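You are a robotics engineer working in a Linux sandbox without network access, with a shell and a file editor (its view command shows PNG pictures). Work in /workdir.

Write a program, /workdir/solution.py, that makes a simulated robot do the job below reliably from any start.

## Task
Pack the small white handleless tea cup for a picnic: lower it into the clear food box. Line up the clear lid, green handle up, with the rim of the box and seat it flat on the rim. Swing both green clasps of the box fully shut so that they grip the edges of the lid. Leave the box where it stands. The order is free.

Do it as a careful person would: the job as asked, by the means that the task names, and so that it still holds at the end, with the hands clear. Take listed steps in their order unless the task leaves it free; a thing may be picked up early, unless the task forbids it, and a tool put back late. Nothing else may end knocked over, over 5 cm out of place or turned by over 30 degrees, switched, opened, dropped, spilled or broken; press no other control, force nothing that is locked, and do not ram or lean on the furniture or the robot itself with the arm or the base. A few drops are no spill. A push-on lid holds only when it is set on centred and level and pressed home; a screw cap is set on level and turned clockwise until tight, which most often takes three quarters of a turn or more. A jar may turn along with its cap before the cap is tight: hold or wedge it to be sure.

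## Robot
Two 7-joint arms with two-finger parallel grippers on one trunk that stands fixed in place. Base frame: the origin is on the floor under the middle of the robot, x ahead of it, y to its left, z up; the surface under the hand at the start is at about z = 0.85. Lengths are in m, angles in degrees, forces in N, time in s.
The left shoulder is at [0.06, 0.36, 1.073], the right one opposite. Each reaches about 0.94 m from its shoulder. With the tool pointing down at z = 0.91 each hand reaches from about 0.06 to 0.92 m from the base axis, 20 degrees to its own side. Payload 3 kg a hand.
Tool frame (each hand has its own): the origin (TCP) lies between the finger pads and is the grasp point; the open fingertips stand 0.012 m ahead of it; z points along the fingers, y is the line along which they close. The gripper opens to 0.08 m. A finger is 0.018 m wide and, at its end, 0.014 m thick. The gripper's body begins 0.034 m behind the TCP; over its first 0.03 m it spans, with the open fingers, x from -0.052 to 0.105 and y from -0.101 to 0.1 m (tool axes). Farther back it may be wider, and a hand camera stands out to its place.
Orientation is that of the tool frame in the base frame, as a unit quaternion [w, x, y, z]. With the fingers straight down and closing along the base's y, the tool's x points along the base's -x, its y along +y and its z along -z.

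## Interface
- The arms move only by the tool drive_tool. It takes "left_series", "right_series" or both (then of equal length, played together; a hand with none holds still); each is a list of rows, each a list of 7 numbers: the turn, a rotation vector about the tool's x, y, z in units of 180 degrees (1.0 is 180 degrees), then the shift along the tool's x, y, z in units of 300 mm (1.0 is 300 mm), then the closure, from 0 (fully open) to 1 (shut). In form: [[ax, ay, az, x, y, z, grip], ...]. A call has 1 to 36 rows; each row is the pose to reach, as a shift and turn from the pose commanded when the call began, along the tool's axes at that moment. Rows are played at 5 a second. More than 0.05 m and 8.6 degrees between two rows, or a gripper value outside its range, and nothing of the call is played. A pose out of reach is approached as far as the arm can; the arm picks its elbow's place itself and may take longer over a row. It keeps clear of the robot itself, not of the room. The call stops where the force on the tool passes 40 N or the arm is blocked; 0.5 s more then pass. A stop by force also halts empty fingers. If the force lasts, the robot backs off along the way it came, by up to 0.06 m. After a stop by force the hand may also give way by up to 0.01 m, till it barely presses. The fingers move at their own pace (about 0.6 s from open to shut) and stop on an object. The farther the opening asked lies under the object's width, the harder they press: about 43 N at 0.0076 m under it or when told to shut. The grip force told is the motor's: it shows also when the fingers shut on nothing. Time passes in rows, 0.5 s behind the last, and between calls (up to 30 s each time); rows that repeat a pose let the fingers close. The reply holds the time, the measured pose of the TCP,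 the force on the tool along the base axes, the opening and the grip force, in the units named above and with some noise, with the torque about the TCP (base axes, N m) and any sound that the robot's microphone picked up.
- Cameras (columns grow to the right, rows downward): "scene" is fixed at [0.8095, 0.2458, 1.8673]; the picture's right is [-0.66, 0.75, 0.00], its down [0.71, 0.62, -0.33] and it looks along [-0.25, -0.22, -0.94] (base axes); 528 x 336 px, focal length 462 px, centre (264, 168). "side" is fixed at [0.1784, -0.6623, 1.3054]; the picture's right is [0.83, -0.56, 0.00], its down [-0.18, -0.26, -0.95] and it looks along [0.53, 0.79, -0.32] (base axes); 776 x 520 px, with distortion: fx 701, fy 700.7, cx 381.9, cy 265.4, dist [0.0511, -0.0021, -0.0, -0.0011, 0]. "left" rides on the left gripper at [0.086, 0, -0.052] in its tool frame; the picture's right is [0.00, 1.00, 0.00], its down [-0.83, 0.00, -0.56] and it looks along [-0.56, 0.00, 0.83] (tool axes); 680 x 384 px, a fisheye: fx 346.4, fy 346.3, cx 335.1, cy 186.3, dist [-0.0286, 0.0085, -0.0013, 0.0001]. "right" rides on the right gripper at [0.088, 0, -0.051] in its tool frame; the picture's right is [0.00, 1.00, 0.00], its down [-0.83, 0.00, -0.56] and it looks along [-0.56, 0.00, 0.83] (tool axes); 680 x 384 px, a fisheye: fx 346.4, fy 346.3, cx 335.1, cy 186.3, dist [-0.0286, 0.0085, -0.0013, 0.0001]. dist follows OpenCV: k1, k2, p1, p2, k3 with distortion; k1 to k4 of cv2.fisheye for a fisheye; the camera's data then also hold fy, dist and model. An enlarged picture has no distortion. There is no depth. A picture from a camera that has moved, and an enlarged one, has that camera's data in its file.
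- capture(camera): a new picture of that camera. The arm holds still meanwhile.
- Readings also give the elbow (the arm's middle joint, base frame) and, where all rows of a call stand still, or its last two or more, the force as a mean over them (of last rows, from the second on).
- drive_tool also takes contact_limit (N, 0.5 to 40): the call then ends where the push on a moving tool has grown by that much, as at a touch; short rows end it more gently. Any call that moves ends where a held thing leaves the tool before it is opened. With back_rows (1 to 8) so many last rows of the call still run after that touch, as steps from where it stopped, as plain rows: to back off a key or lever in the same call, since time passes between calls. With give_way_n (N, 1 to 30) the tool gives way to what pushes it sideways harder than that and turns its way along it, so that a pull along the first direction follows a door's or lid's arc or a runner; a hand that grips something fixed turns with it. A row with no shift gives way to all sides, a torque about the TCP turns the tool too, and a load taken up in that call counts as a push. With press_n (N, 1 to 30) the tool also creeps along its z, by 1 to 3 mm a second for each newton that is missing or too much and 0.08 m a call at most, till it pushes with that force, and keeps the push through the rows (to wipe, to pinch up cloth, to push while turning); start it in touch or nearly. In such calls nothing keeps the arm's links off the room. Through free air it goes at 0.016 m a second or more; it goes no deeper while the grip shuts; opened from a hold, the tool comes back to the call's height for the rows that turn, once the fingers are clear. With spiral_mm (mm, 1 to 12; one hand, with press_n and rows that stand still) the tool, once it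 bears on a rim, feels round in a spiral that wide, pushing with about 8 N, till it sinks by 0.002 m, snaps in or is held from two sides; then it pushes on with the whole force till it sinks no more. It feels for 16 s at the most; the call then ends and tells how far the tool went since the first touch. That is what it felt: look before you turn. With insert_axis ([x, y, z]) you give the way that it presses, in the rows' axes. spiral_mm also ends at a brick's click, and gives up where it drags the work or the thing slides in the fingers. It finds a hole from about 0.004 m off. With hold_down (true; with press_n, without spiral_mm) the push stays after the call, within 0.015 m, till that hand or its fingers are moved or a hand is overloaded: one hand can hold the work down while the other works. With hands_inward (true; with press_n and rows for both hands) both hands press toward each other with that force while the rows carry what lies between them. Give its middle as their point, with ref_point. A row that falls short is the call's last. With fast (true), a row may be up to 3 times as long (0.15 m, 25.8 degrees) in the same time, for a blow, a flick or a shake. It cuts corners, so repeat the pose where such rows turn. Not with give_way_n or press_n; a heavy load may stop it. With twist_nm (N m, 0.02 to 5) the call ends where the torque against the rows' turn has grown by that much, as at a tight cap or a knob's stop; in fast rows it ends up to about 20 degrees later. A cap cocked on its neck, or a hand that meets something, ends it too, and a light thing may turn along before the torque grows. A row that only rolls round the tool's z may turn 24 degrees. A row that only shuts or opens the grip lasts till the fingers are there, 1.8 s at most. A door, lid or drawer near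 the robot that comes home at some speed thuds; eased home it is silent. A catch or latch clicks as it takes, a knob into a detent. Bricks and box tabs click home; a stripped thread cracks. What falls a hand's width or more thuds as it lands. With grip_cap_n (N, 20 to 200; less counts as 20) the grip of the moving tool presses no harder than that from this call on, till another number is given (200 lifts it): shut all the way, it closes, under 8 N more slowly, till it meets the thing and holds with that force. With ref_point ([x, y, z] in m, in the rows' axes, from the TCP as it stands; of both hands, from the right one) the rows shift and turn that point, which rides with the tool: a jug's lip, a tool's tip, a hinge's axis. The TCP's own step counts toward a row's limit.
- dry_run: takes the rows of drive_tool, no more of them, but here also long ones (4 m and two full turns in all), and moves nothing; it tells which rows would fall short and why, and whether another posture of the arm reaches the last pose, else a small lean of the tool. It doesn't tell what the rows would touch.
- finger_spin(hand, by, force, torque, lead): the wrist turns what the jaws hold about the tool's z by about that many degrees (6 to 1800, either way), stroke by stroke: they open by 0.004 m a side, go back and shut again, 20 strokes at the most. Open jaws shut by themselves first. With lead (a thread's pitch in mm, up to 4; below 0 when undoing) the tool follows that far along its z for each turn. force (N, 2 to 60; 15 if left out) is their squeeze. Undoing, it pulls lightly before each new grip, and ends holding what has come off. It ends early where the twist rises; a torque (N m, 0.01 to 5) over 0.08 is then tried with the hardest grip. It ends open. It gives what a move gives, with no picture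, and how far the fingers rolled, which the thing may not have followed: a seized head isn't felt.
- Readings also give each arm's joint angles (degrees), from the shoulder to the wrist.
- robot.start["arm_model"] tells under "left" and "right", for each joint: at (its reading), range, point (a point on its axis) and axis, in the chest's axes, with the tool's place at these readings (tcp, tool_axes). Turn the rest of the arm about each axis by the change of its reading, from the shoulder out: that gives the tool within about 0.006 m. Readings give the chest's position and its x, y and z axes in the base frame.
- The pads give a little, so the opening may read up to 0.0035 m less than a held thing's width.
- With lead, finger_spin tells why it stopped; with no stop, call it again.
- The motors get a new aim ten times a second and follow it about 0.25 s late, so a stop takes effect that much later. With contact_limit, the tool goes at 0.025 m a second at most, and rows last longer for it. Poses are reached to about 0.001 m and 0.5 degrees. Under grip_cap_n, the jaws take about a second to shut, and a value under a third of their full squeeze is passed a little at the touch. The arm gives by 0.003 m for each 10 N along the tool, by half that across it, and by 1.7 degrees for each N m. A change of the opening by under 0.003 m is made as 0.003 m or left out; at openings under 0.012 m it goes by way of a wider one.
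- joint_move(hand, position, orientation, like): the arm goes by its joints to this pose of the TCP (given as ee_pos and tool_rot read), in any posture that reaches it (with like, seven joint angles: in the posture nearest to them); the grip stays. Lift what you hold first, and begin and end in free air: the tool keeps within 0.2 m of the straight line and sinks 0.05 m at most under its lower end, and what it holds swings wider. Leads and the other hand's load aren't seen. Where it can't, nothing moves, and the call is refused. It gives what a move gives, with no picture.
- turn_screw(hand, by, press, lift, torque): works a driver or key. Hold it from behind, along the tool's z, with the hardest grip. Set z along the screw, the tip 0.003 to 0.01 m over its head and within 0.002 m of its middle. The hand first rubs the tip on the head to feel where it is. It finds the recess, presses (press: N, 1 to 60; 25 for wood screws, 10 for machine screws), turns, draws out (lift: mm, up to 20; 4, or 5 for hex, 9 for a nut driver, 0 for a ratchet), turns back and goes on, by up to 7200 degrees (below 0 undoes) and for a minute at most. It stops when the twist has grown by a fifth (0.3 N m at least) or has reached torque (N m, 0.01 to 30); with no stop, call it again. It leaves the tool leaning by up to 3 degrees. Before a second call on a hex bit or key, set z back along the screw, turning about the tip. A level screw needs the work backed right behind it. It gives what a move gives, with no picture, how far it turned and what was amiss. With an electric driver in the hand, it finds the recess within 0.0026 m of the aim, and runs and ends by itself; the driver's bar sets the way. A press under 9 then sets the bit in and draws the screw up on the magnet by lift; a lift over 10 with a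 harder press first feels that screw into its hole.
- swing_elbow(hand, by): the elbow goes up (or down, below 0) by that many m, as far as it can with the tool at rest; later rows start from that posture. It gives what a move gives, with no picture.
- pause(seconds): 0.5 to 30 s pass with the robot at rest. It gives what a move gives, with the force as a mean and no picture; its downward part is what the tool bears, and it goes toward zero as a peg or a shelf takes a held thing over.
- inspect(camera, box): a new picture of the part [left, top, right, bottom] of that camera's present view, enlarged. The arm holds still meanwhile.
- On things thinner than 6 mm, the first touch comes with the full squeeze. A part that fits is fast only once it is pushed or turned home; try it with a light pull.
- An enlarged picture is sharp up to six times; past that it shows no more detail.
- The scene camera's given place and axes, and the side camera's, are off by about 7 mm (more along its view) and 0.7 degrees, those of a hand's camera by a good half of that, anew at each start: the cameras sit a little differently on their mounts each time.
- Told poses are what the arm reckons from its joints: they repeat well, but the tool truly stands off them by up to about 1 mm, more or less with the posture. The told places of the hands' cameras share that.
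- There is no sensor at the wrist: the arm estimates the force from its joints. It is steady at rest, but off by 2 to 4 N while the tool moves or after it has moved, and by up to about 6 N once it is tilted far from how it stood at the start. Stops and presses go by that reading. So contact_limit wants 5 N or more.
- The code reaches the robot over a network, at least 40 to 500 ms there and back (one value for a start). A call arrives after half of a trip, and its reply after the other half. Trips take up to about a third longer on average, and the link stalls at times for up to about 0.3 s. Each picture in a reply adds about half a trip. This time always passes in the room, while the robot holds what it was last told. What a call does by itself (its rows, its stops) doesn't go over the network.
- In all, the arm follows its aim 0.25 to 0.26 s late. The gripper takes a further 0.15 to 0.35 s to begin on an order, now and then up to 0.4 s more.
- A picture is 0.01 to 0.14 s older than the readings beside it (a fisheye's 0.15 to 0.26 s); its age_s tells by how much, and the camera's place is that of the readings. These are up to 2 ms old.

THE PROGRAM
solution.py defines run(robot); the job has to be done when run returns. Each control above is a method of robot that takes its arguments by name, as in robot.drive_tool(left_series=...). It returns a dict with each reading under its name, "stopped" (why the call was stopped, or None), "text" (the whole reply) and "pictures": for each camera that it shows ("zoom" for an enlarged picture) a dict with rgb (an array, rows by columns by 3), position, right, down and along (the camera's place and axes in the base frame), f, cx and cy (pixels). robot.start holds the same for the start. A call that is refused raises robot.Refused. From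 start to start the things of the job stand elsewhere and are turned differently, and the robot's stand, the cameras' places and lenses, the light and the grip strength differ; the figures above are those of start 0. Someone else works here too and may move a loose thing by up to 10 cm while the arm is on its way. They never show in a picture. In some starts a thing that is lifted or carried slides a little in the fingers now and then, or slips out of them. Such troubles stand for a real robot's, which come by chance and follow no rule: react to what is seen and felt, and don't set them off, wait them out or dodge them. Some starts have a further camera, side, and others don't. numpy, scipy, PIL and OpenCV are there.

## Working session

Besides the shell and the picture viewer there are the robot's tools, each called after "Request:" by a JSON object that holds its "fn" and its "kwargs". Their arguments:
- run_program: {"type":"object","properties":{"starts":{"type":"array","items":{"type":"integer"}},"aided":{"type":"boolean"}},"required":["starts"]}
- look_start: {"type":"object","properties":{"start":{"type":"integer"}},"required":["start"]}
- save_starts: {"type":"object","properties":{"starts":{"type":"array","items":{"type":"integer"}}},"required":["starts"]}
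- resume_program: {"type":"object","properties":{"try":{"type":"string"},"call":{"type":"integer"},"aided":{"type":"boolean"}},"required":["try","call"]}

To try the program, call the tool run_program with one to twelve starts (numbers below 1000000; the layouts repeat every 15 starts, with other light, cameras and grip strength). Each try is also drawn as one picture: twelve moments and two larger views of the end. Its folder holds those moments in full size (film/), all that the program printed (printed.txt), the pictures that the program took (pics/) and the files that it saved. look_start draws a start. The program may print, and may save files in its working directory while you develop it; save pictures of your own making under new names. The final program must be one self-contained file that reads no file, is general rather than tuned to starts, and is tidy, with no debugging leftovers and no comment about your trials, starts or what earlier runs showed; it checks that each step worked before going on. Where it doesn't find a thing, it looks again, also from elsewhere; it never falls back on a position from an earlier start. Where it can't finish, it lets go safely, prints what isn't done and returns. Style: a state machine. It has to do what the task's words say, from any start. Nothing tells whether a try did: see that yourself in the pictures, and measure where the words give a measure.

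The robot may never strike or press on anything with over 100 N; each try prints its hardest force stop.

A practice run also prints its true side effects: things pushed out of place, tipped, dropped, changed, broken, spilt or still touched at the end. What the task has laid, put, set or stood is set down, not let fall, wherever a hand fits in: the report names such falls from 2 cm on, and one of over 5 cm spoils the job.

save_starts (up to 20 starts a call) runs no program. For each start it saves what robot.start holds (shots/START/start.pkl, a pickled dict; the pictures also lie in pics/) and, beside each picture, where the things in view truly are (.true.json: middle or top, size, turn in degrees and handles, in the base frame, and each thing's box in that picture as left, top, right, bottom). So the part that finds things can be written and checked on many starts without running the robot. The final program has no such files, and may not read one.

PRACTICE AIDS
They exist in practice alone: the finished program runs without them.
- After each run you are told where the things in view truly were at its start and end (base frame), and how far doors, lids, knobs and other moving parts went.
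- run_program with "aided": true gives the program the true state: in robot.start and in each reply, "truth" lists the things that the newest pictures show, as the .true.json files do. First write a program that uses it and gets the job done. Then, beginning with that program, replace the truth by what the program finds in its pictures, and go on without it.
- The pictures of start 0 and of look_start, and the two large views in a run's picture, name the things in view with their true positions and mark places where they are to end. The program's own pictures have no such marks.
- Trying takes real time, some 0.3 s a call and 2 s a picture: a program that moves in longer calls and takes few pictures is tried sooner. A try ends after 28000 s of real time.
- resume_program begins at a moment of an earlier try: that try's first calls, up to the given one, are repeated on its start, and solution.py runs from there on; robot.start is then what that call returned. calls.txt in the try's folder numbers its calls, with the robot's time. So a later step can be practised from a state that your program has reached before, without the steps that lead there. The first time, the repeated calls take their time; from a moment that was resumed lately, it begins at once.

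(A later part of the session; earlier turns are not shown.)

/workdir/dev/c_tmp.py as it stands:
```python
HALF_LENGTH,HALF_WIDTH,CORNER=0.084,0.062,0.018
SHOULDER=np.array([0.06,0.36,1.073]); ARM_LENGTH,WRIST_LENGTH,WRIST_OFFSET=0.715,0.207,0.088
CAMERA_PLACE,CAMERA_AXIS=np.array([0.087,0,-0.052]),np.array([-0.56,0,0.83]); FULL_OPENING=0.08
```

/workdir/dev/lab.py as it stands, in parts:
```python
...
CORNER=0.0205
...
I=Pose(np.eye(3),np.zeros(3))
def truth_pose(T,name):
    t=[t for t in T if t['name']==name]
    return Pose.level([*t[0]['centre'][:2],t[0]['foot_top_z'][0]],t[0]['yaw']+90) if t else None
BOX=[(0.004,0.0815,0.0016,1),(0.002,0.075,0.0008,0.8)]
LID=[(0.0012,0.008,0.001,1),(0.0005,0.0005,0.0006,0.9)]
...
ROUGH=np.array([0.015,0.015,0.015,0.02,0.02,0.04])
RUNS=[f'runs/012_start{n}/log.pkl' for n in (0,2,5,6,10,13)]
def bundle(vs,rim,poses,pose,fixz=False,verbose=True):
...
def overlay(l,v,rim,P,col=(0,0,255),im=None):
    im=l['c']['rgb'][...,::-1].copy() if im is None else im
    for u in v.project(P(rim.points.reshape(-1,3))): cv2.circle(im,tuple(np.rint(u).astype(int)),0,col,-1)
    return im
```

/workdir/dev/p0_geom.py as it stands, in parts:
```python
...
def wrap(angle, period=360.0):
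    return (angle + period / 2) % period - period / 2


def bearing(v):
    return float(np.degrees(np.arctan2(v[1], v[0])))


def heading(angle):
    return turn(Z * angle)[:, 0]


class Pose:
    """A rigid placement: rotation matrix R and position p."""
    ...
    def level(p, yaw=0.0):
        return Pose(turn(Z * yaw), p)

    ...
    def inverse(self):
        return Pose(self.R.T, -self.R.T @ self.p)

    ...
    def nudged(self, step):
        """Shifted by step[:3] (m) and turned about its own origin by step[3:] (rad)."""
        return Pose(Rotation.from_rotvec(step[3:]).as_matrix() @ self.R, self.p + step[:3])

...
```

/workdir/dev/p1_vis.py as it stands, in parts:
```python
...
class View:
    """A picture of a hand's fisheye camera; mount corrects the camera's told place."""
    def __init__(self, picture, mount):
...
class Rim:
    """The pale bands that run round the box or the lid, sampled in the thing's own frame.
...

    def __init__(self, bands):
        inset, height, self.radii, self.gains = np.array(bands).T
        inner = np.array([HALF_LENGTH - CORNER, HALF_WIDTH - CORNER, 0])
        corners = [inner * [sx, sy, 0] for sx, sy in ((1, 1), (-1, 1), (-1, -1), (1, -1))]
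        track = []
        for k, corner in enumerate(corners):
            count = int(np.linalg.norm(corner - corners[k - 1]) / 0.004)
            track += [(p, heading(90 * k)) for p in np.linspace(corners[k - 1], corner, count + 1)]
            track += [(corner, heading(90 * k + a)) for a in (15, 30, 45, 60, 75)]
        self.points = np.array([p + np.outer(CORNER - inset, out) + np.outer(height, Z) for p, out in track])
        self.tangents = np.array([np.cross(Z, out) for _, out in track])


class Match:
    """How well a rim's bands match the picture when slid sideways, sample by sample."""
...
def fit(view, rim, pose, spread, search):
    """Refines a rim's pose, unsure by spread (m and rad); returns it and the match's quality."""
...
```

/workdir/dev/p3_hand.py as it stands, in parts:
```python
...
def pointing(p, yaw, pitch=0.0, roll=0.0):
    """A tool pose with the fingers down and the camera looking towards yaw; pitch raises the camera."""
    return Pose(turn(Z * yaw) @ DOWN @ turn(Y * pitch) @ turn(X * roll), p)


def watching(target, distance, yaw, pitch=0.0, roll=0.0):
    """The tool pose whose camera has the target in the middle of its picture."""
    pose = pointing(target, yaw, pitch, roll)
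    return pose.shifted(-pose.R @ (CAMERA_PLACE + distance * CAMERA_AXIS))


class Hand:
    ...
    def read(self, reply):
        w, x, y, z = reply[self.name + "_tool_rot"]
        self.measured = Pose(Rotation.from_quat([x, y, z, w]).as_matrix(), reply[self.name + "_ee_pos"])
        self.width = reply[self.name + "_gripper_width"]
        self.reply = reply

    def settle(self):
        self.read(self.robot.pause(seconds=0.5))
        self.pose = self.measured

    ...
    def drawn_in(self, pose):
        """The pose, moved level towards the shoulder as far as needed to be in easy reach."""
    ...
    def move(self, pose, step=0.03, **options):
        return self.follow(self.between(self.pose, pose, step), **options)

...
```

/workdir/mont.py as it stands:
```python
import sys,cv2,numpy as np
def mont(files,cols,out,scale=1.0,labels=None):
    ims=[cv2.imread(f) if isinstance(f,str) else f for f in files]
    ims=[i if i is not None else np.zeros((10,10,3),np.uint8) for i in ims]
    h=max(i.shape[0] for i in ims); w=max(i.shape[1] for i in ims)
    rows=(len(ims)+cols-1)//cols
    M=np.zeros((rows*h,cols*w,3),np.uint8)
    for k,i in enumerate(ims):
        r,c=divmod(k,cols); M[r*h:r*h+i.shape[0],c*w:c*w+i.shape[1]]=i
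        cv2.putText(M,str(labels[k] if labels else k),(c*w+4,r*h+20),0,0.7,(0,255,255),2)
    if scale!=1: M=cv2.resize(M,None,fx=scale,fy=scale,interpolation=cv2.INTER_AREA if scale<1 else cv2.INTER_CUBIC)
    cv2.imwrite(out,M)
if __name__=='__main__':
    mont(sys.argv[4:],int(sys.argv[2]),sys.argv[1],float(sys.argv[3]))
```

```bash
cd /workdir; cat > dev/cal4.py <<'E'
exec(open('dev/lab.py').read())
from scipy.optimize import minimize
G=pickle.load(open('/tmp/groups.pkl','rb'))
logs={r:pickle.load(open(r,'rb')) for r in RUNS}
for g in G:
    g['M']=Pose(*g['M']); g['P']=Pose(*g['P'])
    g['vs']=[View(l['c'],g['M']) for l in logs[g['run']] if l['h']==g['h'] and l['tag'] in('cal','cup_high','cup_done')]
bands=np.array(BOX,float)
def soft(m):
    return np.mean(m.curves[m.seen].max(axis=1)**3)
for it in range(3):
    def mk(x):
        b=bands.copy(); b[0,2]+=x[0]*1e-3; b[1,:3]+=x[1:4]*1e-3; b[1,3]+=x[4]*0.3; return b
    f=lambda x:-np.mean([soft(Match(v,Rim(mk(x)),g['P'],0.0004)) for g in G[it%2::2] for v in g['vs']])
    r=minimize(f,np.zeros(5),method='Nelder-Mead',options=dict(initial_simplex=np.r_[np.zeros((1,5)),0.4*np.eye(5)],maxfev=70))
    bands=mk(r.x); print('shape',-f(np.zeros(5)),-r.fun,bands*1e3)
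    rim=Rim(bands)
    ms=[[Match(v,rim,g['P'],0.0015) for v in g['vs']] for g in G]
    def res(x,g,mm,y):
        M=g['M']@I.nudged(x[:6]); P=g['P'].nudged(x[6:]*[1,1,1,0,0,1]); out=[]
        for v,m in zip(g['vs'],mm):
            loc=m.local; o=np.cross(rim.tangents[m.found],Z); cor=np.abs(o[:,0])+np.abs(o[:,1])-1
            loc=loc+o*[y[0],y[1],0]-o*cor[:,None]*y[2]
            out.append(np.sum((v.told@M).inverse()(P(loc))*m.normals,1)*m.weights)
        return np.r_[np.concatenate(out),x/0.05]
    ys=[];zs=[]
    for g,mm in zip(G,ms):
        r=least_squares(lambda x:res(x[:12],g,mm,x[12:]),np.zeros(15),loss='cauchy',f_scale=0.5,x_scale=1e-3); ys.append(r.x[12:])
    print(np.array(ys).T*1e3); y=np.mean(ys,0); print('grow L,W, corner',y*1e3)
    for g,mm in zip(G,ms):
        x=least_squares(lambda x:res(x,g,mm,y),np.zeros(12),loss='cauchy',f_scale=0.5,x_scale=1e-3).x
        g['M']=g['M']@I.nudged(x[:6]); g['P']=g['P'].nudged(x[6:]*[1,1,1,0,0,1]); zs.append(g['P'].p[2]-0.85)
        for v in g['vs']: v.pose=v.told@g['M']
    bands[:,0]-=y[:2].mean(); CORNER+=y[2]
    print('z',np.array(zs)*1e3,np.mean(zs)*1e3,'corner',CORNER,bands*1e3)
pickle.dump([dict(run=g['run'],h=g['h'],M=(g['M'].R,g['M'].p),P=(g['P'].R,g['P'].p)) for g in G],open('/tmp/groups2.pkl','wb'))
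E
time python3 dev/cal4.py
```

```text
shape 0.5709284574702956 0.5709284574702956 [[   4.     81.5     1.93 1000.  ]
 [   2.33   75.6     1.33  522.36]]
[[ 1.72  1.39  1.97 -7.54  1.83 -1.87  1.92 -3.67  1.76  1.25  2.22 -5.87]
 [ 1.36  1.24  1.51 -5.48  1.47 -1.27  1.61 -2.41  1.41  1.08  1.84 -4.16]
 [-0.8  -0.42 -0.94  5.37 -0.84  1.56 -1.01  2.84 -0.9  -0.44 -1.28  4.35]]
grow L,W, corner [-0.41 -0.15  0.62]
z [1.21 2.08 1.26 0.6  1.01 0.38 1.1  2.06 0.61 1.24 1.53 2.15] 1.2698312521453499 corner 0.021123879999505605 [[   4.28   81.5     1.93 1000.  ]
 [   2.6    75.6     1.33  522.36]]
shape 0.6757815427333389 0.6757815427333389 [[   4.28   81.5     1.99 1000.  ]
 [   2.73   76.09    1.43  679.52]]
[[ 2.23  1.14  2.37 -5.89  1.98  0.44  2.22 -1.74  2.17  0.5   2.2  -5.3 ]
 [ 1.83  1.09  1.83 -4.17  1.66  0.49  1.91 -0.98  1.79  0.64  1.9  -3.62]
 [-1.53 -0.75 -1.55  3.84 -1.29 -0.27 -1.56  1.03 -1.45 -0.32 -1.61  3.5 ]]
grow L,W, corner [ 0.19  0.36 -0.16]
z [0.86 1.7  0.79 0.25 0.69 0.16 0.67 1.7  0.33 0.97 1.11 1.77] 0.9168452559061661 corner 0.020960685336425484 [[   4.     81.5     1.99 1000.  ]
 [   2.45   76.09    1.43  679.52]]
shape 0.596808597117017 0.596808597117017 [[   4.     81.5     2.01 1000.  ]
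 [   2.47   76.14    1.52  647.72]]
[[ 1.91  1.01  2.03 -6.64  1.78 -0.07  1.96 -2.36  1.86  0.4   1.92 -6.  ]
 [ 1.52  0.94  1.52 -4.8   1.45  0.05  1.65 -1.5   1.5   0.48  1.61 -4.21]
 [-1.28 -0.66 -1.35  4.33 -1.15  0.05 -1.42  1.46 -1.26 -0.27 -1.44  3.97]]
grow L,W, corner [-0.18  0.02  0.08]
z [0.89 1.73 0.84 0.25 0.54 0.14 0.7  1.72 0.35 0.98 1.16 1.81] 0.9260940418808669 corner 0.021040517825632436 [[   4.08   81.5     2.01 1000.  ]
 [   2.55   76.14    1.52  647.72]]
real	1m4.052s
user	1m5.899s
sys	0m0.332s
```

```bash
cd /workdir; cat > dev/e8.py <<'E'
import pickle
def run(robot):
    L,R=Hand(robot,'left'),Hand(robot,'right'); log=[]; known={}
    def upd(rep):
        for t in rep['truth']: known[t['name']]=t
    upd(robot.start)
    def tp(name):
        t=known[name]; return Pose.level([*t['centre'][:2],t['foot_top_z'][0]],t['yaw']+90)
    def snap(h,tag):
        h.settle(); r=robot.capture(camera=h.name); upd(r)
        log.append(dict(h=h.name,tag=tag,c=r['pictures'][h.name],R=h.pose.R,p=h.pose.p,w=h.width,truth=r['truth']))
    def mv(h,p,*a,**k):
        s=h.move(p,*a,**k)
        if s: print('STOP',s)
    def near(a,c): return c+wrap(a-c,180)
    mv(L,pointing([0.42,0.45,1.2],0),0.04)
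    mv(R,pointing([0.46,-0.24,1.2],0),0.04); snap(R,'survey')
    B=tp('clear food box')(Z*0.08); az=bearing(B-R.shoulder)
    for dy,pitch,roll in ((60,0,0),(20,-25,0),(-20,12,0),(-60,0,0)):
        mv(R,R.drawn_in(watching(B,0.23,az+dy,pitch,roll)),0.04); snap(R,'cal')
    for name,tag,hs in (('clear food box','box',(0.2,0.16,0.125)),('clear box lid','lid',(0.11,0.07,0.038))):
        D=tp(name); y0=near(D.yaw,bearing(D.p-R.shoulder)-45)
        for y in (y0,y0+180):
            mv(R,pointing(D.p+Z*0.2-heading(y)*0.013,y),0.04); D=tp(name)
            for z in hs:
                mv(R,pointing(D.p+Z*z-heading(y)*0.013,y),0.02,contact_limit=10) if z<0.05 else mv(R,pointing(D.p+Z*z-heading(y)*0.013,y),0.02)
                snap(R,tag); D=tp(name)
            mv(R,pointing(D.p+Z*0.2-heading(y)*0.013,y),0.04)
    pickle.dump(log,open('log.pkl','wb'))
E
cat dev/p0_geom.py dev/c_tmp.py dev/p1_vis.py dev/p3_hand.py dev/e8.py > solution.py
```

```text
(no output)
```

Request:
{"fn": "run_program", "kwargs": {"starts": [1,10,13], "aided": true}}

```text
start 1: the program ran to its end; ended at 79 s after 63 calls; force stops 0; side effects: none; picture: runs/013_start1/film.png
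truly, at the start (base frame, m): small tea cup middle [0.574, 0.367, 0.885], turned -90.0 degrees; clear food box middle [0.561, 0.079, 0.891], turned 179.0 degrees; clear box lid middle [0.572, -0.207, 0.869], turned -11.0 degrees; clear box top [0.561, 0.079, 0.933], turned 179.0 degrees; green box clasp middle [0.559, -0.024, 0.913], turned to 100.0 degrees (shut 0.0, open 150.0); green box clasp middle [0.563, 0.182, 0.913], turned to 100.0 degrees (shut 0.0, open 150.0)
truly, at the end (base frame, m): small tea cup middle [0.574, 0.367, 0.885], turned -90.0 degrees; clear food box middle [0.561, 0.079, 0.891], turned 179.0 degrees; clear box lid middle [0.572, -0.207, 0.869], turned -11.0 degrees; clear box top [0.561, 0.079, 0.933], turned 179.0 degrees; green box clasp middle [0.559, -0.024, 0.913], turned to 100.0 degrees (shut 0.0, open 150.0); green box clasp middle [0.563, 0.182, 0.913], turned to 100.0 degrees (shut 0.0, open 150.0); top drawer unit drawer middle [0.823, -0.09, 0.726], slid to 0.0 (shut 0.0, open 0.663)
truly, parts that move: green box clasp turns from 0 (shut) to 150 (open) degrees: 100 at the start, 100 to 100 on the way, 100 at the end; green box clasp turns from 0 (shut) to 150 (open) degrees: 100 at the start, 100 to 100 on the way, 100 at the end; top drawer unit drawer slides from 0 (shut) to 663 (open) mm: 0 at the start, 0 to 0 on the way, 0 at the end; second drawer unit drawer slides from 0 (shut) to 663 (open) mm: 0 at the start, 0 to 0 on the way, 0 at the end

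start 10: the program ran to its end; ended at 84 s after 62 calls; force stops 0; side effects: none; picture: runs/013_start10/film.png
truly, at the start (base frame, m): small tea cup middle [0.51, 0.259, 0.885], turned 66.0 degrees; clear food box middle [0.561, -0.029, 0.891], turned -179.0 degrees; clear box lid middle [0.635, -0.249, 0.869], turned -52.0 degrees; clear box top [0.561, -0.029, 0.933], turned -179.0 degrees; green box clasp middle [0.564, -0.132, 0.913], turned to 100.0 degrees (shut 0.0, open 150.0); green box clasp middle [0.558, 0.074, 0.913], turned to 100.0 degrees (shut 0.0, open 150.0); mug middle [0.81, 0.18, 0.897], turned 110.0 degrees; plastic board middle [0.82, 0.43, 0.855], turned -88.0 degrees; lid middle [0.985, 0.29, 0.949], turned -70.0 degrees; teaspoon middle [0.89, 0.24, 0.857], turned -5.0 degrees; tumbler middle [0.95, 0.17, 0.896], turned -90.0 degrees; emptied jam jar middle [0.985, 0.29, 0.901], turned -70.0 degrees
truly, at the end (base frame, m): small tea cup middle [0.51, 0.259, 0.885], turned 66.0 degrees; clear food box middle [0.561, -0.029, 0.891], turned -179.0 degrees; clear box lid middle [0.635, -0.249, 0.869], turned -52.0 degrees; clear box top [0.561, -0.029, 0.933], turned -179.0 degrees; green box clasp middle [0.564, -0.132, 0.913], turned to 100.0 degrees (shut 0.0, open 150.0); green box clasp middle [0.558, 0.074, 0.913], turned to 100.0 degrees (shut 0.0, open 150.0); lunch plate middle [0.85, -0.02, 0.862], turned -90.0 degrees; top drawer unit drawer middle [0.773, -0.14, 0.726], slid to 0.0 (shut 0.0, open 0.663); sink stopper middle [0.922, -0.416, 0.869], turned -90.0 degrees; dish brush middle [0.98, -0.24, 0.87], turned -75.0 degrees
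truly, parts that move: green box clasp turns from 0 (shut) to 150 (open) degrees: 100 at the start, 100 to 100 on the way, 100 at the end; green box clasp turns from 0 (shut) to 150 (open) degrees: 100 at the start, 100 to 100 on the way, 100 at the end; top drawer unit drawer slides from 0 (shut) to 663 (open) mm: 0 at the start, 0 to 0 on the way, 0 at the end; second drawer unit drawer slides from 0 (shut) to 663 (open) mm: 0 at the start, 0 to 0 on the way, 0 at the end

start 13: the program ran to its end; ended at 75 s after 63 calls; force stops 0; side effects: none; picture: runs/013_start13/film.png
truly, at the start (base frame, m): small tea cup middle [0.601, 0.332, 0.885], turned -130.0 degrees; clear food box middle [0.611, 0.042, 0.891], turned 116.0 degrees; clear box lid middle [0.629, -0.252, 0.869], turned -136.0 degrees; clear box top [0.611, 0.042, 0.933], turned 116.0 degrees; green box clasp middle [0.519, -0.003, 0.913], turned to 100.0 degrees (shut 0.0, open 150.0); green box clasp middle [0.703, 0.087, 0.913], turned to 100.0 degrees (shut 0.0, open 150.0); mug middle [0.86, 0.18, 0.897], turned 110.0 degrees
truly, at the end (base frame, m): small tea cup middle [0.601, 0.332, 0.885], turned -130.0 degrees; clear food box middle [0.611, 0.042, 0.891], turned 116.0 degrees; clear box lid middle [0.629, -0.252, 0.869], turned -136.0 degrees; clear box top [0.611, 0.042, 0.933], turned 116.0 degrees; green box clasp middle [0.519, -0.003, 0.913], turned to 100.0 degrees (shut 0.0, open 150.0); green box clasp middle [0.703, 0.087, 0.913], turned to 100.0 degrees (shut 0.0, open 150.0); top drawer unit drawer middle [0.823, -0.14, 0.726], slid to 0.0 (shut 0.0, open 0.663); lunch plate middle [0.9, -0.02, 0.862], turned -90.0 degrees; sink stopper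 middle [0.972, -0.416, 0.869], turned -90.0 degrees; dish brush middle [1.03, -0.24, 0.87], turned -75.0 degrees
truly, parts that move: green box clasp turns from 0 (shut) to 150 (open) degrees: 100 at the start, 100 to 100 on the way, 100 at the end; green box clasp turns from 0 (shut) to 150 (open) degrees: 100 at the start, 100 to 100 on the way, 100 at the end; top drawer unit drawer slides from 0 (shut) to 663 (open) mm: 0 at the start, 0 to 0 on the way, 0 at the end; second drawer unit drawer slides from 0 (shut) to 663 (open) mm: 0 at the start, 0 to 0 on the way, 0 at the end
```

```bash
cd /workdir; cat > dev/cal5.py <<'E'
exec(open('dev/lab.py').read())
from scipy.optimize import minimize
CORNER=0.021
bands={'box':np.array([[4.0,81.5,1.9,1000],[2.4,76,1.3,650]])*1e-3,'lid':np.array(LID,float)}
G=[]
for n in (1,10,13):
    log=pickle.load(open(f'runs/013_start{n}/log.pkl','rb'))
    L=[l for l in log if l['tag'] in('cal',)]; rim=Rim(bands['box'])
    vs=[View(l['c'],I) for l in L]; T=truth_pose(L[1]['truth'],'clear food box')
    M,P,ms=bundle(vs,rim,[fit(v,rim,T,ROUGH,0.025)[0] for v in vs],T)
    g=dict(M=M,box=P,lid=truth_pose([l for l in log if l['tag']=='lid'][0]['truth'],'clear box lid'),L={},vs={})
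    for k in('box','lid'):
        g['L'][k]=[l for l in log if l['tag']==k]; g['vs'][k]=[View(l['c'],M) for l in g['L'][k]]
    g['T']={k:g[k] for k in('box','lid')}
    G.append(g)
FINE=np.array([0.003,0.003,0.003,0.02,0.02,0.02])
def report():
    for g in G:
        for k in('box','lid'):
            rim=Rim(bands[k])
            for v,l in zip(g['vs'][k],g['L'][k]):
                P,q=fit(v,rim,g[k],FINE,0.004); R=l['R']
                print(k,'%.2f'%q,'tool-frame err',R.T@(P.p-g[k].p)*1e3,np.degrees(R.T@Rotation.from_matrix(P.R@g[k].R.T).as_rotvec()))
def soft(m): return np.mean(m.curves[m.seen].max(axis=1)**3)
for it in range(4):
    ms=[]
    rims={k:Rim(bands[k]) for k in bands}
    own=[{k:[fit(v,rims[k],g[k],FINE,0.004)[0] for v in g['vs'][k]] for k in bands} for g in G]
    for k in bands:
        def mk(x):
            b=bands[k].copy(); b[0,2]+=x[0]*1e-3; b[1,:3]+=x[1:4]*1e-3; b[1,3]+=x[4]*0.3; return b
        f=lambda x:-np.mean([soft(Match(v,Rim(mk(x)),p,0.0003)) for g,o in zip(G,own) for v,p in zip(g['vs'][k],o[k])])
        r=minimize(f,np.zeros(5),method='Nelder-Mead',options=dict(initial_simplex=np.r_[np.zeros((1,5)),0.3*np.eye(5)],maxfev=60))
        bands[k]=mk(r.x); print(k,'shape',-r.fun)
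    rims={k:Rim(bands[k]) for k in bands}
    ms=[{k:[Match(v,rims[k],p,0.001) for v,p in zip(g['vs'][k],o[k])] for k in bands} for g,o in zip(G,own)]
    def res(x,g,mm,y):
        M=g['M']@I.nudged(x[:6]); out=[]
        for j,k in enumerate(('box','lid')):
            s=x[6+4*j:10+4*j]; P=g[k].nudged(np.r_[s[:3],0,0,s[3]])
            for v,m in zip(g['vs'][k],mm[k]):
                o=np.cross(rims[k].tangents[m.found],Z); cor=np.abs(o[:,0])+np.abs(o[:,1])-1
                loc=m.local+o*[y[3*j],y[3*j+1],0]-o*cor[:,None]*y[3*j+2]
                out.append(np.sum((v.told@M).inverse()(P(loc))*m.normals,1)*m.weights)
        return np.r_[np.concatenate(out),x/0.02]
    ys=[least_squares(lambda x:res(x[:14],g,mm,x[14:]),np.zeros(20),loss='cauchy',f_scale=0.7,x_scale=1e-3).x[14:] for g,mm in zip(G,ms)]
    print(np.array(ys)*1e3); y=np.mean(ys,0)
    for g,mm in zip(G,ms):
        r=least_squares(lambda x:res(x,g,mm,y),np.zeros(14),loss='cauchy',f_scale=0.7,x_scale=1e-3); x=r.x
        g['M']=g['M']@I.nudged(x[:6])
        for j,k in enumerate(('box','lid')):
            s=x[6+4*j:10+4*j]; g[k]=g[k].nudged(np.r_[s[:3],0,0,s[3]])
            for v in g['vs'][k]: v.pose=v.told@g['M']
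        print('M',g['M'].p*1e3,np.degrees(Rotation.from_matrix(g['M'].R).as_rotvec()),'z',(g['box'].p[2]-.85)*1e3,(g['lid'].p[2]-.85)*1e3,np.median(np.abs(r.fun)))
    bands['box'][:,0]-=y[:2].mean(); bands['lid'][:,0]-=y[3:5].mean()
    print(bands['box']*1e3,'\n',bands['lid']*1e3)
report()
g=G[0]
mont([overlay(l,v,Rim(bands[k]),g[k]) for k in bands for l,v in list(zip(g['L'][k],g['vs'][k]))[:3]],3,'/tmp/a.png')
E
time python3 dev/cal5.py
```

```text
mount mm [-0.56 -1.11  2.  ] deg [ 0.59 -0.17  0.42] pose [-0.4   0.12  0.32] -0.52 med 0.112 516
mount mm [ 0.92 -1.72  2.35] deg [-0.14  0.01  0.22] pose [ 0.33 -0.04  1.27] 0.22 med 0.132 516
mount mm [2.8  2.49 7.52] deg [-0.29  0.53 -0.01] pose [-0.06 -0.8   1.05] -0.06 med 0.137 516
box shape 0.5449198709751192
lid shape 0.5244513227248802
[[ 1.39  1.49 -1.18 -0.   -0.06 -2.32]
 [ 1.66  1.37 -1.41  0.28 -0.07 -2.35]
 [ 1.51  1.41 -1.35  0.09 -0.02 -2.59]]
M [-2.02 -0.42 -3.52] [0.67 0.18 0.38] z 1.1638236857751671 -0.5662837652536945 0.154968288176587
M [ 0.93 -7.4   5.42] [-0.11  0.02  0.04] z -9.141035378843032 -10.485476458430675 0.1848335511071352
M [ 3.15  5.12 -0.18] [-0.07  0.39  0.21] z 4.104404152564745 2.5789114653697043 0.15916495104455056
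[[   2.53   81.5     1.85 1000.  ]
 [   0.9    75.98    1.32  677.85]] 
 [[   1.16    8.      1.11 1000.  ]
 [  -0.12    1.13    0.79  724.36]]
box shape 0.546505194208144
lid shape 0.5365993924194671
[[-0.18 -0.02 -0.96  0.06 -0.09 -2.18]
 [ 0.12 -0.11 -1.25  0.35 -0.11 -2.25]
 [-0.06 -0.07 -1.25  0.16 -0.01 -2.3 ]]
M [-2.04  0.02 -4.1 ] [0.67 0.19 0.35] z 1.9860435962553158 -0.17670153106630337 0.14702986978821847
M [ 0.8  -8.19  6.64] [-0.12  0.06 -0.  ] z -10.477351671994818 -12.247543332388311 0.18530425066761125
M [ 3.45  5.46 -0.56] [-0.07  0.29  0.37] z 4.717278623676213 2.7546519882643006 0.16013167440595724
[[   2.58   81.5     1.85 1000.  ]
 [   0.87   75.96    1.45  668.73]] 
 [[   1.1     8.      1.31 1000.  ]
 [   0.03    1.86    0.88  793.75]]
box shape 0.546885242246836
lid shape 0.5434203172665044
[[-0.13  0.04 -0.93  0.03 -0.14 -2.19]
 [ 0.17 -0.06 -1.23  0.32 -0.15 -2.25]
 [-0.03 -0.02 -1.22  0.13 -0.06 -2.27]]
M [-2.11  0.33 -4.54] [0.67 0.21 0.33] z 2.5355300653620017 0.3593560324131051 0.14926877978992345
M [ 0.67 -8.44  6.99] [-0.12  0.11 -0.06] z -10.8857580268924 -12.658135112099455 0.18526092977609093
M [ 3.74  5.77 -0.96] [-0.06  0.19  0.51] z 5.2141144086269575 3.2493688189282333 0.15525999251910372
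[[   2.59   81.5     1.85 1000.  ]
 [   0.87   75.98    1.45  665.8 ]] 
 [[   1.08    8.      1.3  1000.  ]
 [   0.03    1.8     0.84  827.11]]
box shape 0.5467956432373611
lid shape 0.5435750690115163
[[-0.12  0.04 -0.92  0.01 -0.15 -2.19]
 [ 0.18 -0.06 -1.24  0.31 -0.17 -2.25]
 [-0.02 -0.02 -1.22  0.12 -0.07 -2.27]]
M [-2.15  0.4  -4.66] [0.67 0.22 0.31] z 2.669551323526531 0.5030326450395917 0.14847638426611343
M [ 0.54 -8.45  7.01] [-0.12  0.15 -0.12] z -10.916658845105731 -12.680109579076504 0.18520735012368433
M [ 4.02  5.92 -1.15] [-0.06  0.1   0.65] z 5.454234986935647 3.4962181514033297 0.15649221814404482
[[   2.59   81.5     1.85 1000.  ]
 [   0.87   75.98    1.45  665.8 ]] 
 [[   1.08    8.      1.29 1000.  ]
 [   0.03    1.78    0.84  821.98]]
box 0.76 tool-frame err [ 0.74 -0.4  -0.75] [ 0.12  0.33 -0.04]
box 0.71 tool-frame err [ 0.7  -0.79 -0.73] [ 0.4   0.26 -0.05]
box 0.56 tool-frame err [ 0.05 -1.56 -1.07] [1.27 0.04 0.03]
box 0.85 tool-frame err [-0.11  0.12 -0.01] [-0.11 -0.09 -0.08]
box 0.79 tool-frame err [ 0.01 -0.02 -0.01] [-0.17 -0.   -0.05]
box 0.66 tool-frame err [-0.24  0.32  0.21] [-0.42 -0.17 -0.14]
lid 0.69 tool-frame err [ 0.12 -0.03  0.44] [-0.44 -0.06 -0.01]
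lid 0.66 tool-frame err [ 0.1  -0.08  0.32] [-0.41 -0.   -0.05]
lid 0.55 tool-frame err [ 0.1  -0.18  0.16] [-0.4   0.01 -0.06]
lid 0.83 tool-frame err [-0.09  0.07  0.26] [-0.24 -0.28 -0.05]
lid 0.80 tool-frame err [ 0.05 -0.09 -0.11] [-0.18 -0.25 -0.07]
lid 0.64 tool-frame err [ 0.22 -0.02 -0.01] [-0.14 -0.21 -0.06]
box 0.83 tool-frame err [-0.38  0.64 -0.13] [-0.47 -0.31  0.08]
box 0.72 tool-frame err [ 0.02  0.08 -0.44] [-0.36 -0.1   0.12]
box 0.56 tool-frame err [ 2.09 -0.76 -1.98] [-0.83  0.95 -0.43]
box 0.84 tool-frame err [ 0.04 -0.   -0.08] [ 0.07 -0.08  0.02]
box 0.83 tool-frame err [ 0.06 -0.13  0.09] [ 0.04 -0.08 -0.03]
box 0.70 tool-frame err [-0.01 -0.02 -0.17] [ 0.04 -0.   -0.02]
lid 0.83 tool-frame err [ 0.07 -0.13 -0.21] [ 0.13 -0.25 -0.03]
lid 0.81 tool-frame err [ 0.48  0.13 -0.17] [ 0.06 -0.22 -0.04]
lid 0.67 tool-frame err [ 0.06  0.22 -0.28] [-0.01 -0.2  -0.05]
lid 0.78 tool-frame err [ 0.17 -0.15  0.72] [-0.22  0.04 -0.04]
lid 0.72 tool-frame err [-0.    0.04  0.51] [-0.21  0.05 -0.03]
lid 0.61 tool-frame err [0.09 0.03 0.41] [-0.06  0.11 -0.04]
box 0.89 tool-frame err [ 0.31 -0.18 -0.17] [ 0.03 -0.14  0.07]
box 0.87 tool-frame err [ 0.09 -0.02  0.18] [0.01 0.03 0.06]
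box 0.74 tool-frame err [-0.03  0.1   0.03] [-0.07  0.06  0.03]
box 0.82 tool-frame err [-0.3   0.03 -0.22] [ 0.09 -0.39 -0.01]
box 0.79 tool-frame err [-0.4   0.01 -0.28] [-0.01 -0.36 -0.05]
box 0.70 tool-frame err [-0.32  0.38 -0.12] [-0.66 -0.23 -0.11]
lid 0.82 tool-frame err [ 0.34  0.07 -0.07] [ 0.17 -0.49  0.07]
lid 0.79 tool-frame err [ 0.13  0.14 -0.01] [ 0.12 -0.16 -0.  ]
lid 0.66 tool-frame err [ 0.17 -0.07 -0.01] [-0.02 -0.16 -0.03]
lid 0.85 tool-frame err [0.61 0.02 0.17] [-0.04 -0.28 -0.04]
lid 0.82 tool-frame err [-0.05 -0.14  0.17] [-0.12 -0.12 -0.03]
lid 0.67 tool-frame err [0.18 0.07 0.11] [-0.11 -0.11 -0.04]
real	1m42.119s
user	1m55.460s
sys	0m0.184s
```

```bash
cd /workdir; python3 - <<'E'
s=open('dev/p1_vis.py').read()
s=s.replace("def __init__(self, bands):","def __init__(self, corner, bands):").replace("HALF_LENGTH - CORNER, HALF_WIDTH - CORNER","HALF_LENGTH - corner, HALF_WIDTH - corner")
s=s.replace("corners = [inner","centres = [inner").replace("for k, corner in enumerate(corners):","for k, centre in enumerate(centres):").replace("corner - corners[k - 1]","centre - centres[k - 1]").replace("np.linspace(corners[k - 1], corner, count + 1)","np.linspace(centres[k - 1], centre, count + 1)").replace("[(corner, heading","[(centre, heading").replace("CORNER - inset","corner - inset")
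open('dev/p1_vis.py','w').write(s)
s=open('dev/lab.py').read()
a=s.index('BOX=['); b=s.index('CLASPS=')
s=s[:a]+'''BOX=Rim(0.0198,[(0.0026,0.0825,0.0018,1),(0.0009,0.077,0.0014,0.67)])
LID=Rim(0.0188,[(0.0011,0.007,0.0013,1),(0.0,0.0008,0.0008,0.82)])
'''+s[b:]
open('dev/lab.py','w').write(s)
E
cat > dev/cal6.py <<'E'
exec(open('dev/lab.py').read())
FINE=np.array([0.003,0.003,0.003,0.02,0.02,0.02])
FLAT=np.array([0.003,0.003,0.001,0.002,0.002,0.02])
G=[];ims=[]
def rv(R): return np.degrees(Rotation.from_matrix(R).as_rotvec())
for run in RUNS:
    log=pickle.load(open(run,'rb')); print(run); g={'run':run}
    for h in ('left','right'):
        L=[l for l in log if l['h']==h and l['tag'] in('cal','survey')]
        vs=[View(l['c'],I) for l in L]; T=truth_pose(L[1]['truth'],'clear food box')
        M,B,ms=bundle(vs,BOX,[fit(v,BOX,T,ROUGH,0.025)[0] for v in vs],T); g[h]=((M.R,M.p),(B.R,B.p))
    G.append(g)
    E={l['tag']:l for l in log}; D=truth_pose(E['lid_hover']['truth'],'clear box lid')
    for tag in('lid_high','lid_hover','lid_at','lid_grip'):
        l=E[tag]; v=View(l['c'],M); P,q=fit(v,LID,D,FINE,0.005); print(tag,'%.2f'%q,(P.p-D.p)*1e3,rv(P.R@D.R.T))
    H=Pose(l['R'],l['p']).inverse()@P
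    for tag in('lid_grip','lid_lift','lid_over48','lid_over25','lid_over10','lid_touch'):
        l=E[tag]; v=View(l['c'],M); Tl=Pose(l['R'],l['p']); P,q=fit(v,LID,Tl@H,FINE,0.003); H2=Tl.inverse()@P
        s=f'{tag:11s} {q:.2f} inhand {H2.p*1e3} {rv(H2.R@H.R.T)}'
        if tag=='lid_over48': H48=H2
        if 'over' in tag or 'touch' in tag:
            B2,q2=fit(v,BOX,B,FLAT,0.003); s+=f' box {q2:.2f} {Tl.R.T@(B2(Z*.08)-B(Z*.08))*1e3} {rv(B2.R@B.R.T)}'
            if tag=='lid_over48': B48=B2; ims.append(overlay(l,v,BOX,B2,(0,255,255),overlay(l,v,LID,P)))
        print(s)
    for nm,b in(('bundle',B),('over48',B48)):
        P=Tl@H48; print('   at touch vs',nm,Tl.R.T@(P.p-b(Z*0.078))*1e3,round(wrap(P.yaw-b.yaw,180),2),'tcp z',Tl.p[2])
pickle.dump(G,open('/tmp/G.pkl','wb'))
mont(ims,3,'/tmp/a.png')
E
python3 dev/cal6.py
```

```text
runs/012_start0/log.pkl
mount mm [ 1.68 -0.66 -3.85] deg [-0.28  0.04  0.35] pose [ 0.36  0.17 -0.11] -0.17 med 0.096 658
mount mm [ 3.67  5.87 -7.35] deg [-0.09 -0.16  0.07] pose [-0.13 -1.27 -0.15] -0.2 med 0.087 662
lid_high 0.89 [-0.41 -0.62 -0.96] [ 0.09 -0.04 -0.07]
lid_hover 0.89 [-0.32 -1.02 -0.88] [ 0.29 -0.01 -0.07]
lid_at 0.73 [-0.42 -1.34 -0.71] [ 0.33  0.03 -0.06]
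lid_grip 0.74 [-0.29 -1.29 -0.75] [ 0.31  0.02 -0.05]
lid_grip    0.74 inhand [ 1.63  0.22 34.55] [-0. -0.  0.]
lid_lift    0.69 inhand [ 1.39  0.08 34.48] [ 0.07  0.   -0.03]
lid_over48  0.67 inhand [ 1.47  0.18 34.14] [-0.29 -0.05 -0.  ] box 0.75 [-0.35  0.16  0.46] [ 0.07 -0.01 -0.03]
lid_over25  0.70 inhand [ 1.47  0.31 34.3 ] [-0.18 -0.04 -0.03] box 0.71 [-0.19  0.16  0.7 ] [ 0.09 -0.02  0.  ]
lid_over10  0.71 inhand [ 1.1   0.19 34.11] [-0.09 -0.1   0.  ] box 0.66 [-0.54 -0.01  0.48] [ 0.13 -0.01 -0.01]
lid_touch   0.54 inhand [ 1.26  0.14 34.14] [-0.2  -0.14 -0.03] box 0.64 [ 0.8   0.43 -3.19] [ 0.19 -0.02 -0.13]
   at touch vs bundle [-0.1   0.46  0.39] -0.13 tcp z 0.9616
   at touch vs over48 [ 0.26  0.29 -0.07] -0.1 tcp z 0.9616
runs/012_start2/log.pkl
mount mm [-3.69 -0.66 -3.56] deg [-0.42  0.35  0.22] pose [ 0.3  -0.34 -0.57] 0.21 med 0.152 651
mount mm [-2.34  3.03  1.08] deg [ 0.17  0.07 -0.15] pose [-1.03 -0.19 -0.81] 0.33 med 0.137 661
lid_high 0.90 [-0.73  1.24 -2.14] [ 0.41  0.14 -0.31]
lid_hover 0.89 [-0.78  0.07 -1.89] [ 0.52  0.22 -0.29]
lid_at 0.71 [-0.31 -0.58 -1.61] [ 0.6   0.16 -0.29]
lid_grip 0.72 [ 1.13 -0.34 -1.59] [0.58 0.14 0.04]
lid_grip    0.72 inhand [ 0.84  0.11 35.59] [-0.01  0.    0.  ]
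lid_lift    0.62 inhand [ 0.79  0.13 35.32] [ 0.04  0.05 -0.14]
lid_over48  0.56 inhand [ 1.3   0.39 38.3 ] [-0.06  0.94 -0.17] box 0.66 [ 0.66 -0.13  0.33] [0.7  0.09 0.16]
lid_over25  0.57 inhand [ 1.24  0.51 38.53] [-0.2   0.95 -0.17] box 0.62 [ 0.47 -0.12  0.74] [0.55 0.05 0.11]
lid_over10  0.53 inhand [ 1.29 -0.16 38.  ] [-0.61  0.74 -0.26] box 0.47 [ 0.64 -0.78  1.16] [ 0.12  0.01 -0.29]
lid_touch   0.47 inhand [ 0.4   0.47 37.42] [-1.5   0.45 -0.01] box 0.54 [ 1.71 -0.87 -2.83] [ 0.51  0.02 -0.23]
   at touch vs bundle [ 1.23 -1.06  0.7 ] -0.12 tcp z 0.9648
   at touch vs over48 [ 0.59 -0.93  0.37] -0.28 tcp z 0.9648
runs/012_start5/log.pkl
mount mm [-1.46 -0.53 -5.09] deg [ 0.35 -0.22 -0.27] pose [-1.77 -0.61 -0.36] -0.21 med 0.116 656
mount mm [ 0.13 -2.03  6.26] deg [ 0.09 -0.22 -0.23] pose [-0.81 -0.09 -0.89] 0.03 med 0.103 661
lid_high 0.91 [-0.65  0.8  -1.86] [0.29 0.26 0.6 ]
lid_hover 0.84 [-0.67  0.01 -1.34] [0.33 0.26 0.63]
lid_at 0.65 [-0.52 -0.28 -1.15] [0.39 0.14 0.64]
lid_grip 0.71 [-0.49 -0.22 -1.24] [0.36 0.11 0.04]
lid_grip    0.71 inhand [-0.36  0.49 34.44] [-0.  0. -0.]
lid_lift    0.54 inhand [-0.74  0.27 35.35] [ 0.11 -0.03  0.07]
lid_over48  0.60 inhand [-1.26  0.62 37.34] [-0.97 -1.7  -0.06] box 0.68 [-0.46 -0.16  0.77] [ 0.11 -0.01 -0.04]
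lid_over25  0.59 inhand [-1.24  0.51 37.09] [-0.79 -1.66  0.16] box 0.65 [-0.11 -0.09  0.59] [0.27 0.01 0.04]
lid_over10  0.56 inhand [-1.45  0.6  37.23] [-0.57 -1.52  0.19] box 0.53 [-0.52 -0.02  0.81] [ 0.06 -0.01 -0.13]
lid_touch   0.37 inhand [-0.62  0.25 36.31] [-1.23 -0.25 -0.21] box 0.44 [ 0.1   1.09 -0.63] [-0.01  0.01  0.02]
   at touch vs bundle [-1.74 -0.84  0.55] 0.15 tcp z 0.9639
   at touch vs over48 [-1.28 -0.68 -0.22] 0.19 tcp z 0.9639
runs/012_start6/log.pkl
mount mm [ 3.98 -0.58  3.79] deg [-0.09  0.07  0.96] pose [ 0.29 -0.97 -1.1 ] -0.21 med 0.105 645
mount mm [ 1.28 -0.68 10.59] deg [-0.17 -0.25  0.3 ] pose [ 0.82 -0.75  0.5 ] 0.2 med 0.121 653
lid_high 0.86 [ 1.17  0.02 -0.69] [ 0.04 -0.24 -0.4 ]
lid_hover 0.86 [ 0.84 -0.02 -0.64] [ 0.18 -0.14 -0.4 ]
lid_at 0.64 [ 0.59 -0.62 -0.51] [ 0.33 -0.22 -0.4 ]
lid_grip 0.72 [ 0.23 -0.68 -0.47] [ 0.27 -0.25 -0.12]
lid_grip    0.72 inhand [ 1.58 -0.41 34.26] [-0. -0. -0.]
lid_lift    0.63 inhand [ 1.04 -0.78 34.13] [-0.65 -0.19 -0.23]
lid_over48  0.67 inhand [ 1.43 -0.31 34.28] [-0.27  0.02 -0.08] box 0.65 [-0.28 -0.12  0.76] [0.04 0.05 0.02]
lid_over25  0.68 inhand [ 1.65 -0.37 34.58] [-0.19  0.   -0.04] box 0.64 [-0.27 -0.26  0.88] [0.06 0.12 0.05]
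lid_over10  0.70 inhand [ 1.67 -0.1  34.31] [-0.08  0.09 -0.11] box 0.62 [-0.15  0.03  0.73] [ 0.05  0.04 -0.02]
lid_touch   0.40 inhand [ 1.35  0.67 33.58] [0.2  0.61 0.42] box 0.65 [ 1.45 -0.91 -2.63] [ 0.06  0.03 -0.16]
   at touch vs bundle [ 0.18 -0.76  0.48] -0.12 tcp z 0.9623
   at touch vs over48 [ 0.45 -0.63 -0.27] -0.14 tcp z 0.9623
runs/012_start10/log.pkl
mount mm [-1.48 -2.39 -0.72] deg [-0.09 -0.06  0.16] pose [ 0.67  1.48 -0.52] 0.32 med 0.127 654
mount mm [ 0.98 -2.3  -2.22] deg [-0.21 -0.   -0.08] pose [ 0.19 -0.24 -0.03] 0.49 med 0.109 662
lid_high 0.89 [ 0.8   0.19 -0.74] [-0.04 -0.32 -0.36]
lid_hover 0.87 [ 0.19 -0.03 -0.36] [ 0.1  -0.38 -0.32]
lid_at 0.68 [ 0.19  0.44 -0.31] [ 0.07 -0.34 -0.32]
lid_grip 0.70 [-0.16  0.74 -0.15] [ 0.11 -0.27  0.02]
lid_grip    0.70 inhand [-0.24  0.04 34.15] [0. 0. 0.]
lid_lift    0.60 inhand [-0.31  0.21 34.22] [ 0.24  0.06 -0.1 ]
lid_over48  0.60 inhand [-0.14 -0.13 34.3 ] [ 0.11  0.03 -0.15] box 0.73 [-0.36 -0.13  0.52] [ 0.06 -0.02  0.03]
lid_over25  0.60 inhand [-0.13 -0.09 33.98] [ 0.15 -0.03 -0.18] box 0.66 [-0.52 -0.05  0.33] [ 0.05 -0.02  0.06]
lid_over10  0.60 inhand [ 0.05 -0.05 34.29] [ 0.24 -0.01 -0.16] box 0.57 [-0.46  0.05  0.36] [ 0.06 -0.02  0.02]
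lid_touch   0.41 inhand [-0.61 -0.31 34.05] [-0.84 -0.49 -0.42] box 0.53 [-0.06  0.29 -3.03] [ 0.02 -0.01 -0.56]
   at touch vs bundle [-0.04  0.41  0.27] -0.6 tcp z 0.962
   at touch vs over48 [ 0.33  0.54 -0.25] -0.63 tcp z 0.962
runs/012_start13/log.pkl
mount mm [ 1.92  4.79 -6.99] deg [ 0.01  0.3  -0.4 ] pose [ 0.31 -1.69 -0.02] 0.06 med 0.092 636
mount mm [2.21 3.03 2.48] deg [-0.21  0.59  0.06] pose [ 0.1  -1.14  0.5 ] -0.1 med 0.1 662
lid_high 0.87 [-0.46 -0.05 -0.58] [ 0.2  -0.04  0.38]
lid_hover 0.88 [ 0.28 -0.16 -0.19] [0.07 0.22 0.37]
lid_at 0.66 [ 0.32 -0.44 -0.07] [0.1  0.3  0.38]
lid_grip 0.69 [ 0.75 -0.2   0.05] [ 0.14  0.25 -0.11]
lid_grip    0.69 inhand [ 1.13 -0.01 34.16] [-0.  0.  0.]
lid_lift    0.61 inhand [ 0.99 -0.27 34.23] [-0.05  0.02  0.08]
lid_over48  0.53 inhand [ 1.02 -0.24 33.78] [ 0.35 -0.14  0.28] box 0.74 [-0.34  0.21  0.55] [ 0.03 -0.06 -0.06]
lid_over25  0.57 inhand [ 0.8  -0.43 34.12] [ 0.44 -0.03  0.19] box 0.72 [-0.5  -0.04  0.53] [ 0.03 -0.08 -0.06]
lid_over10  0.59 inhand [ 0.7  -0.31 34.25] [0.26 0.   0.16] box 0.63 [-0.51  0.23  0.46] [ 0.02 -0.07 -0.04]
lid_touch   0.44 inhand [ 0.53  0.41 33.6 ] [ 1.67 -0.22  0.54] box 0.44 [-3.67 -0.71 -0.84] [ 0.03 -0.06 -0.15]
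   at touch vs bundle [0.47 1.16 0.08] -0.25 tcp z 0.9622
   at touch vs over48 [ 0.81  0.95 -0.47] -0.19 tcp z 0.9622
```

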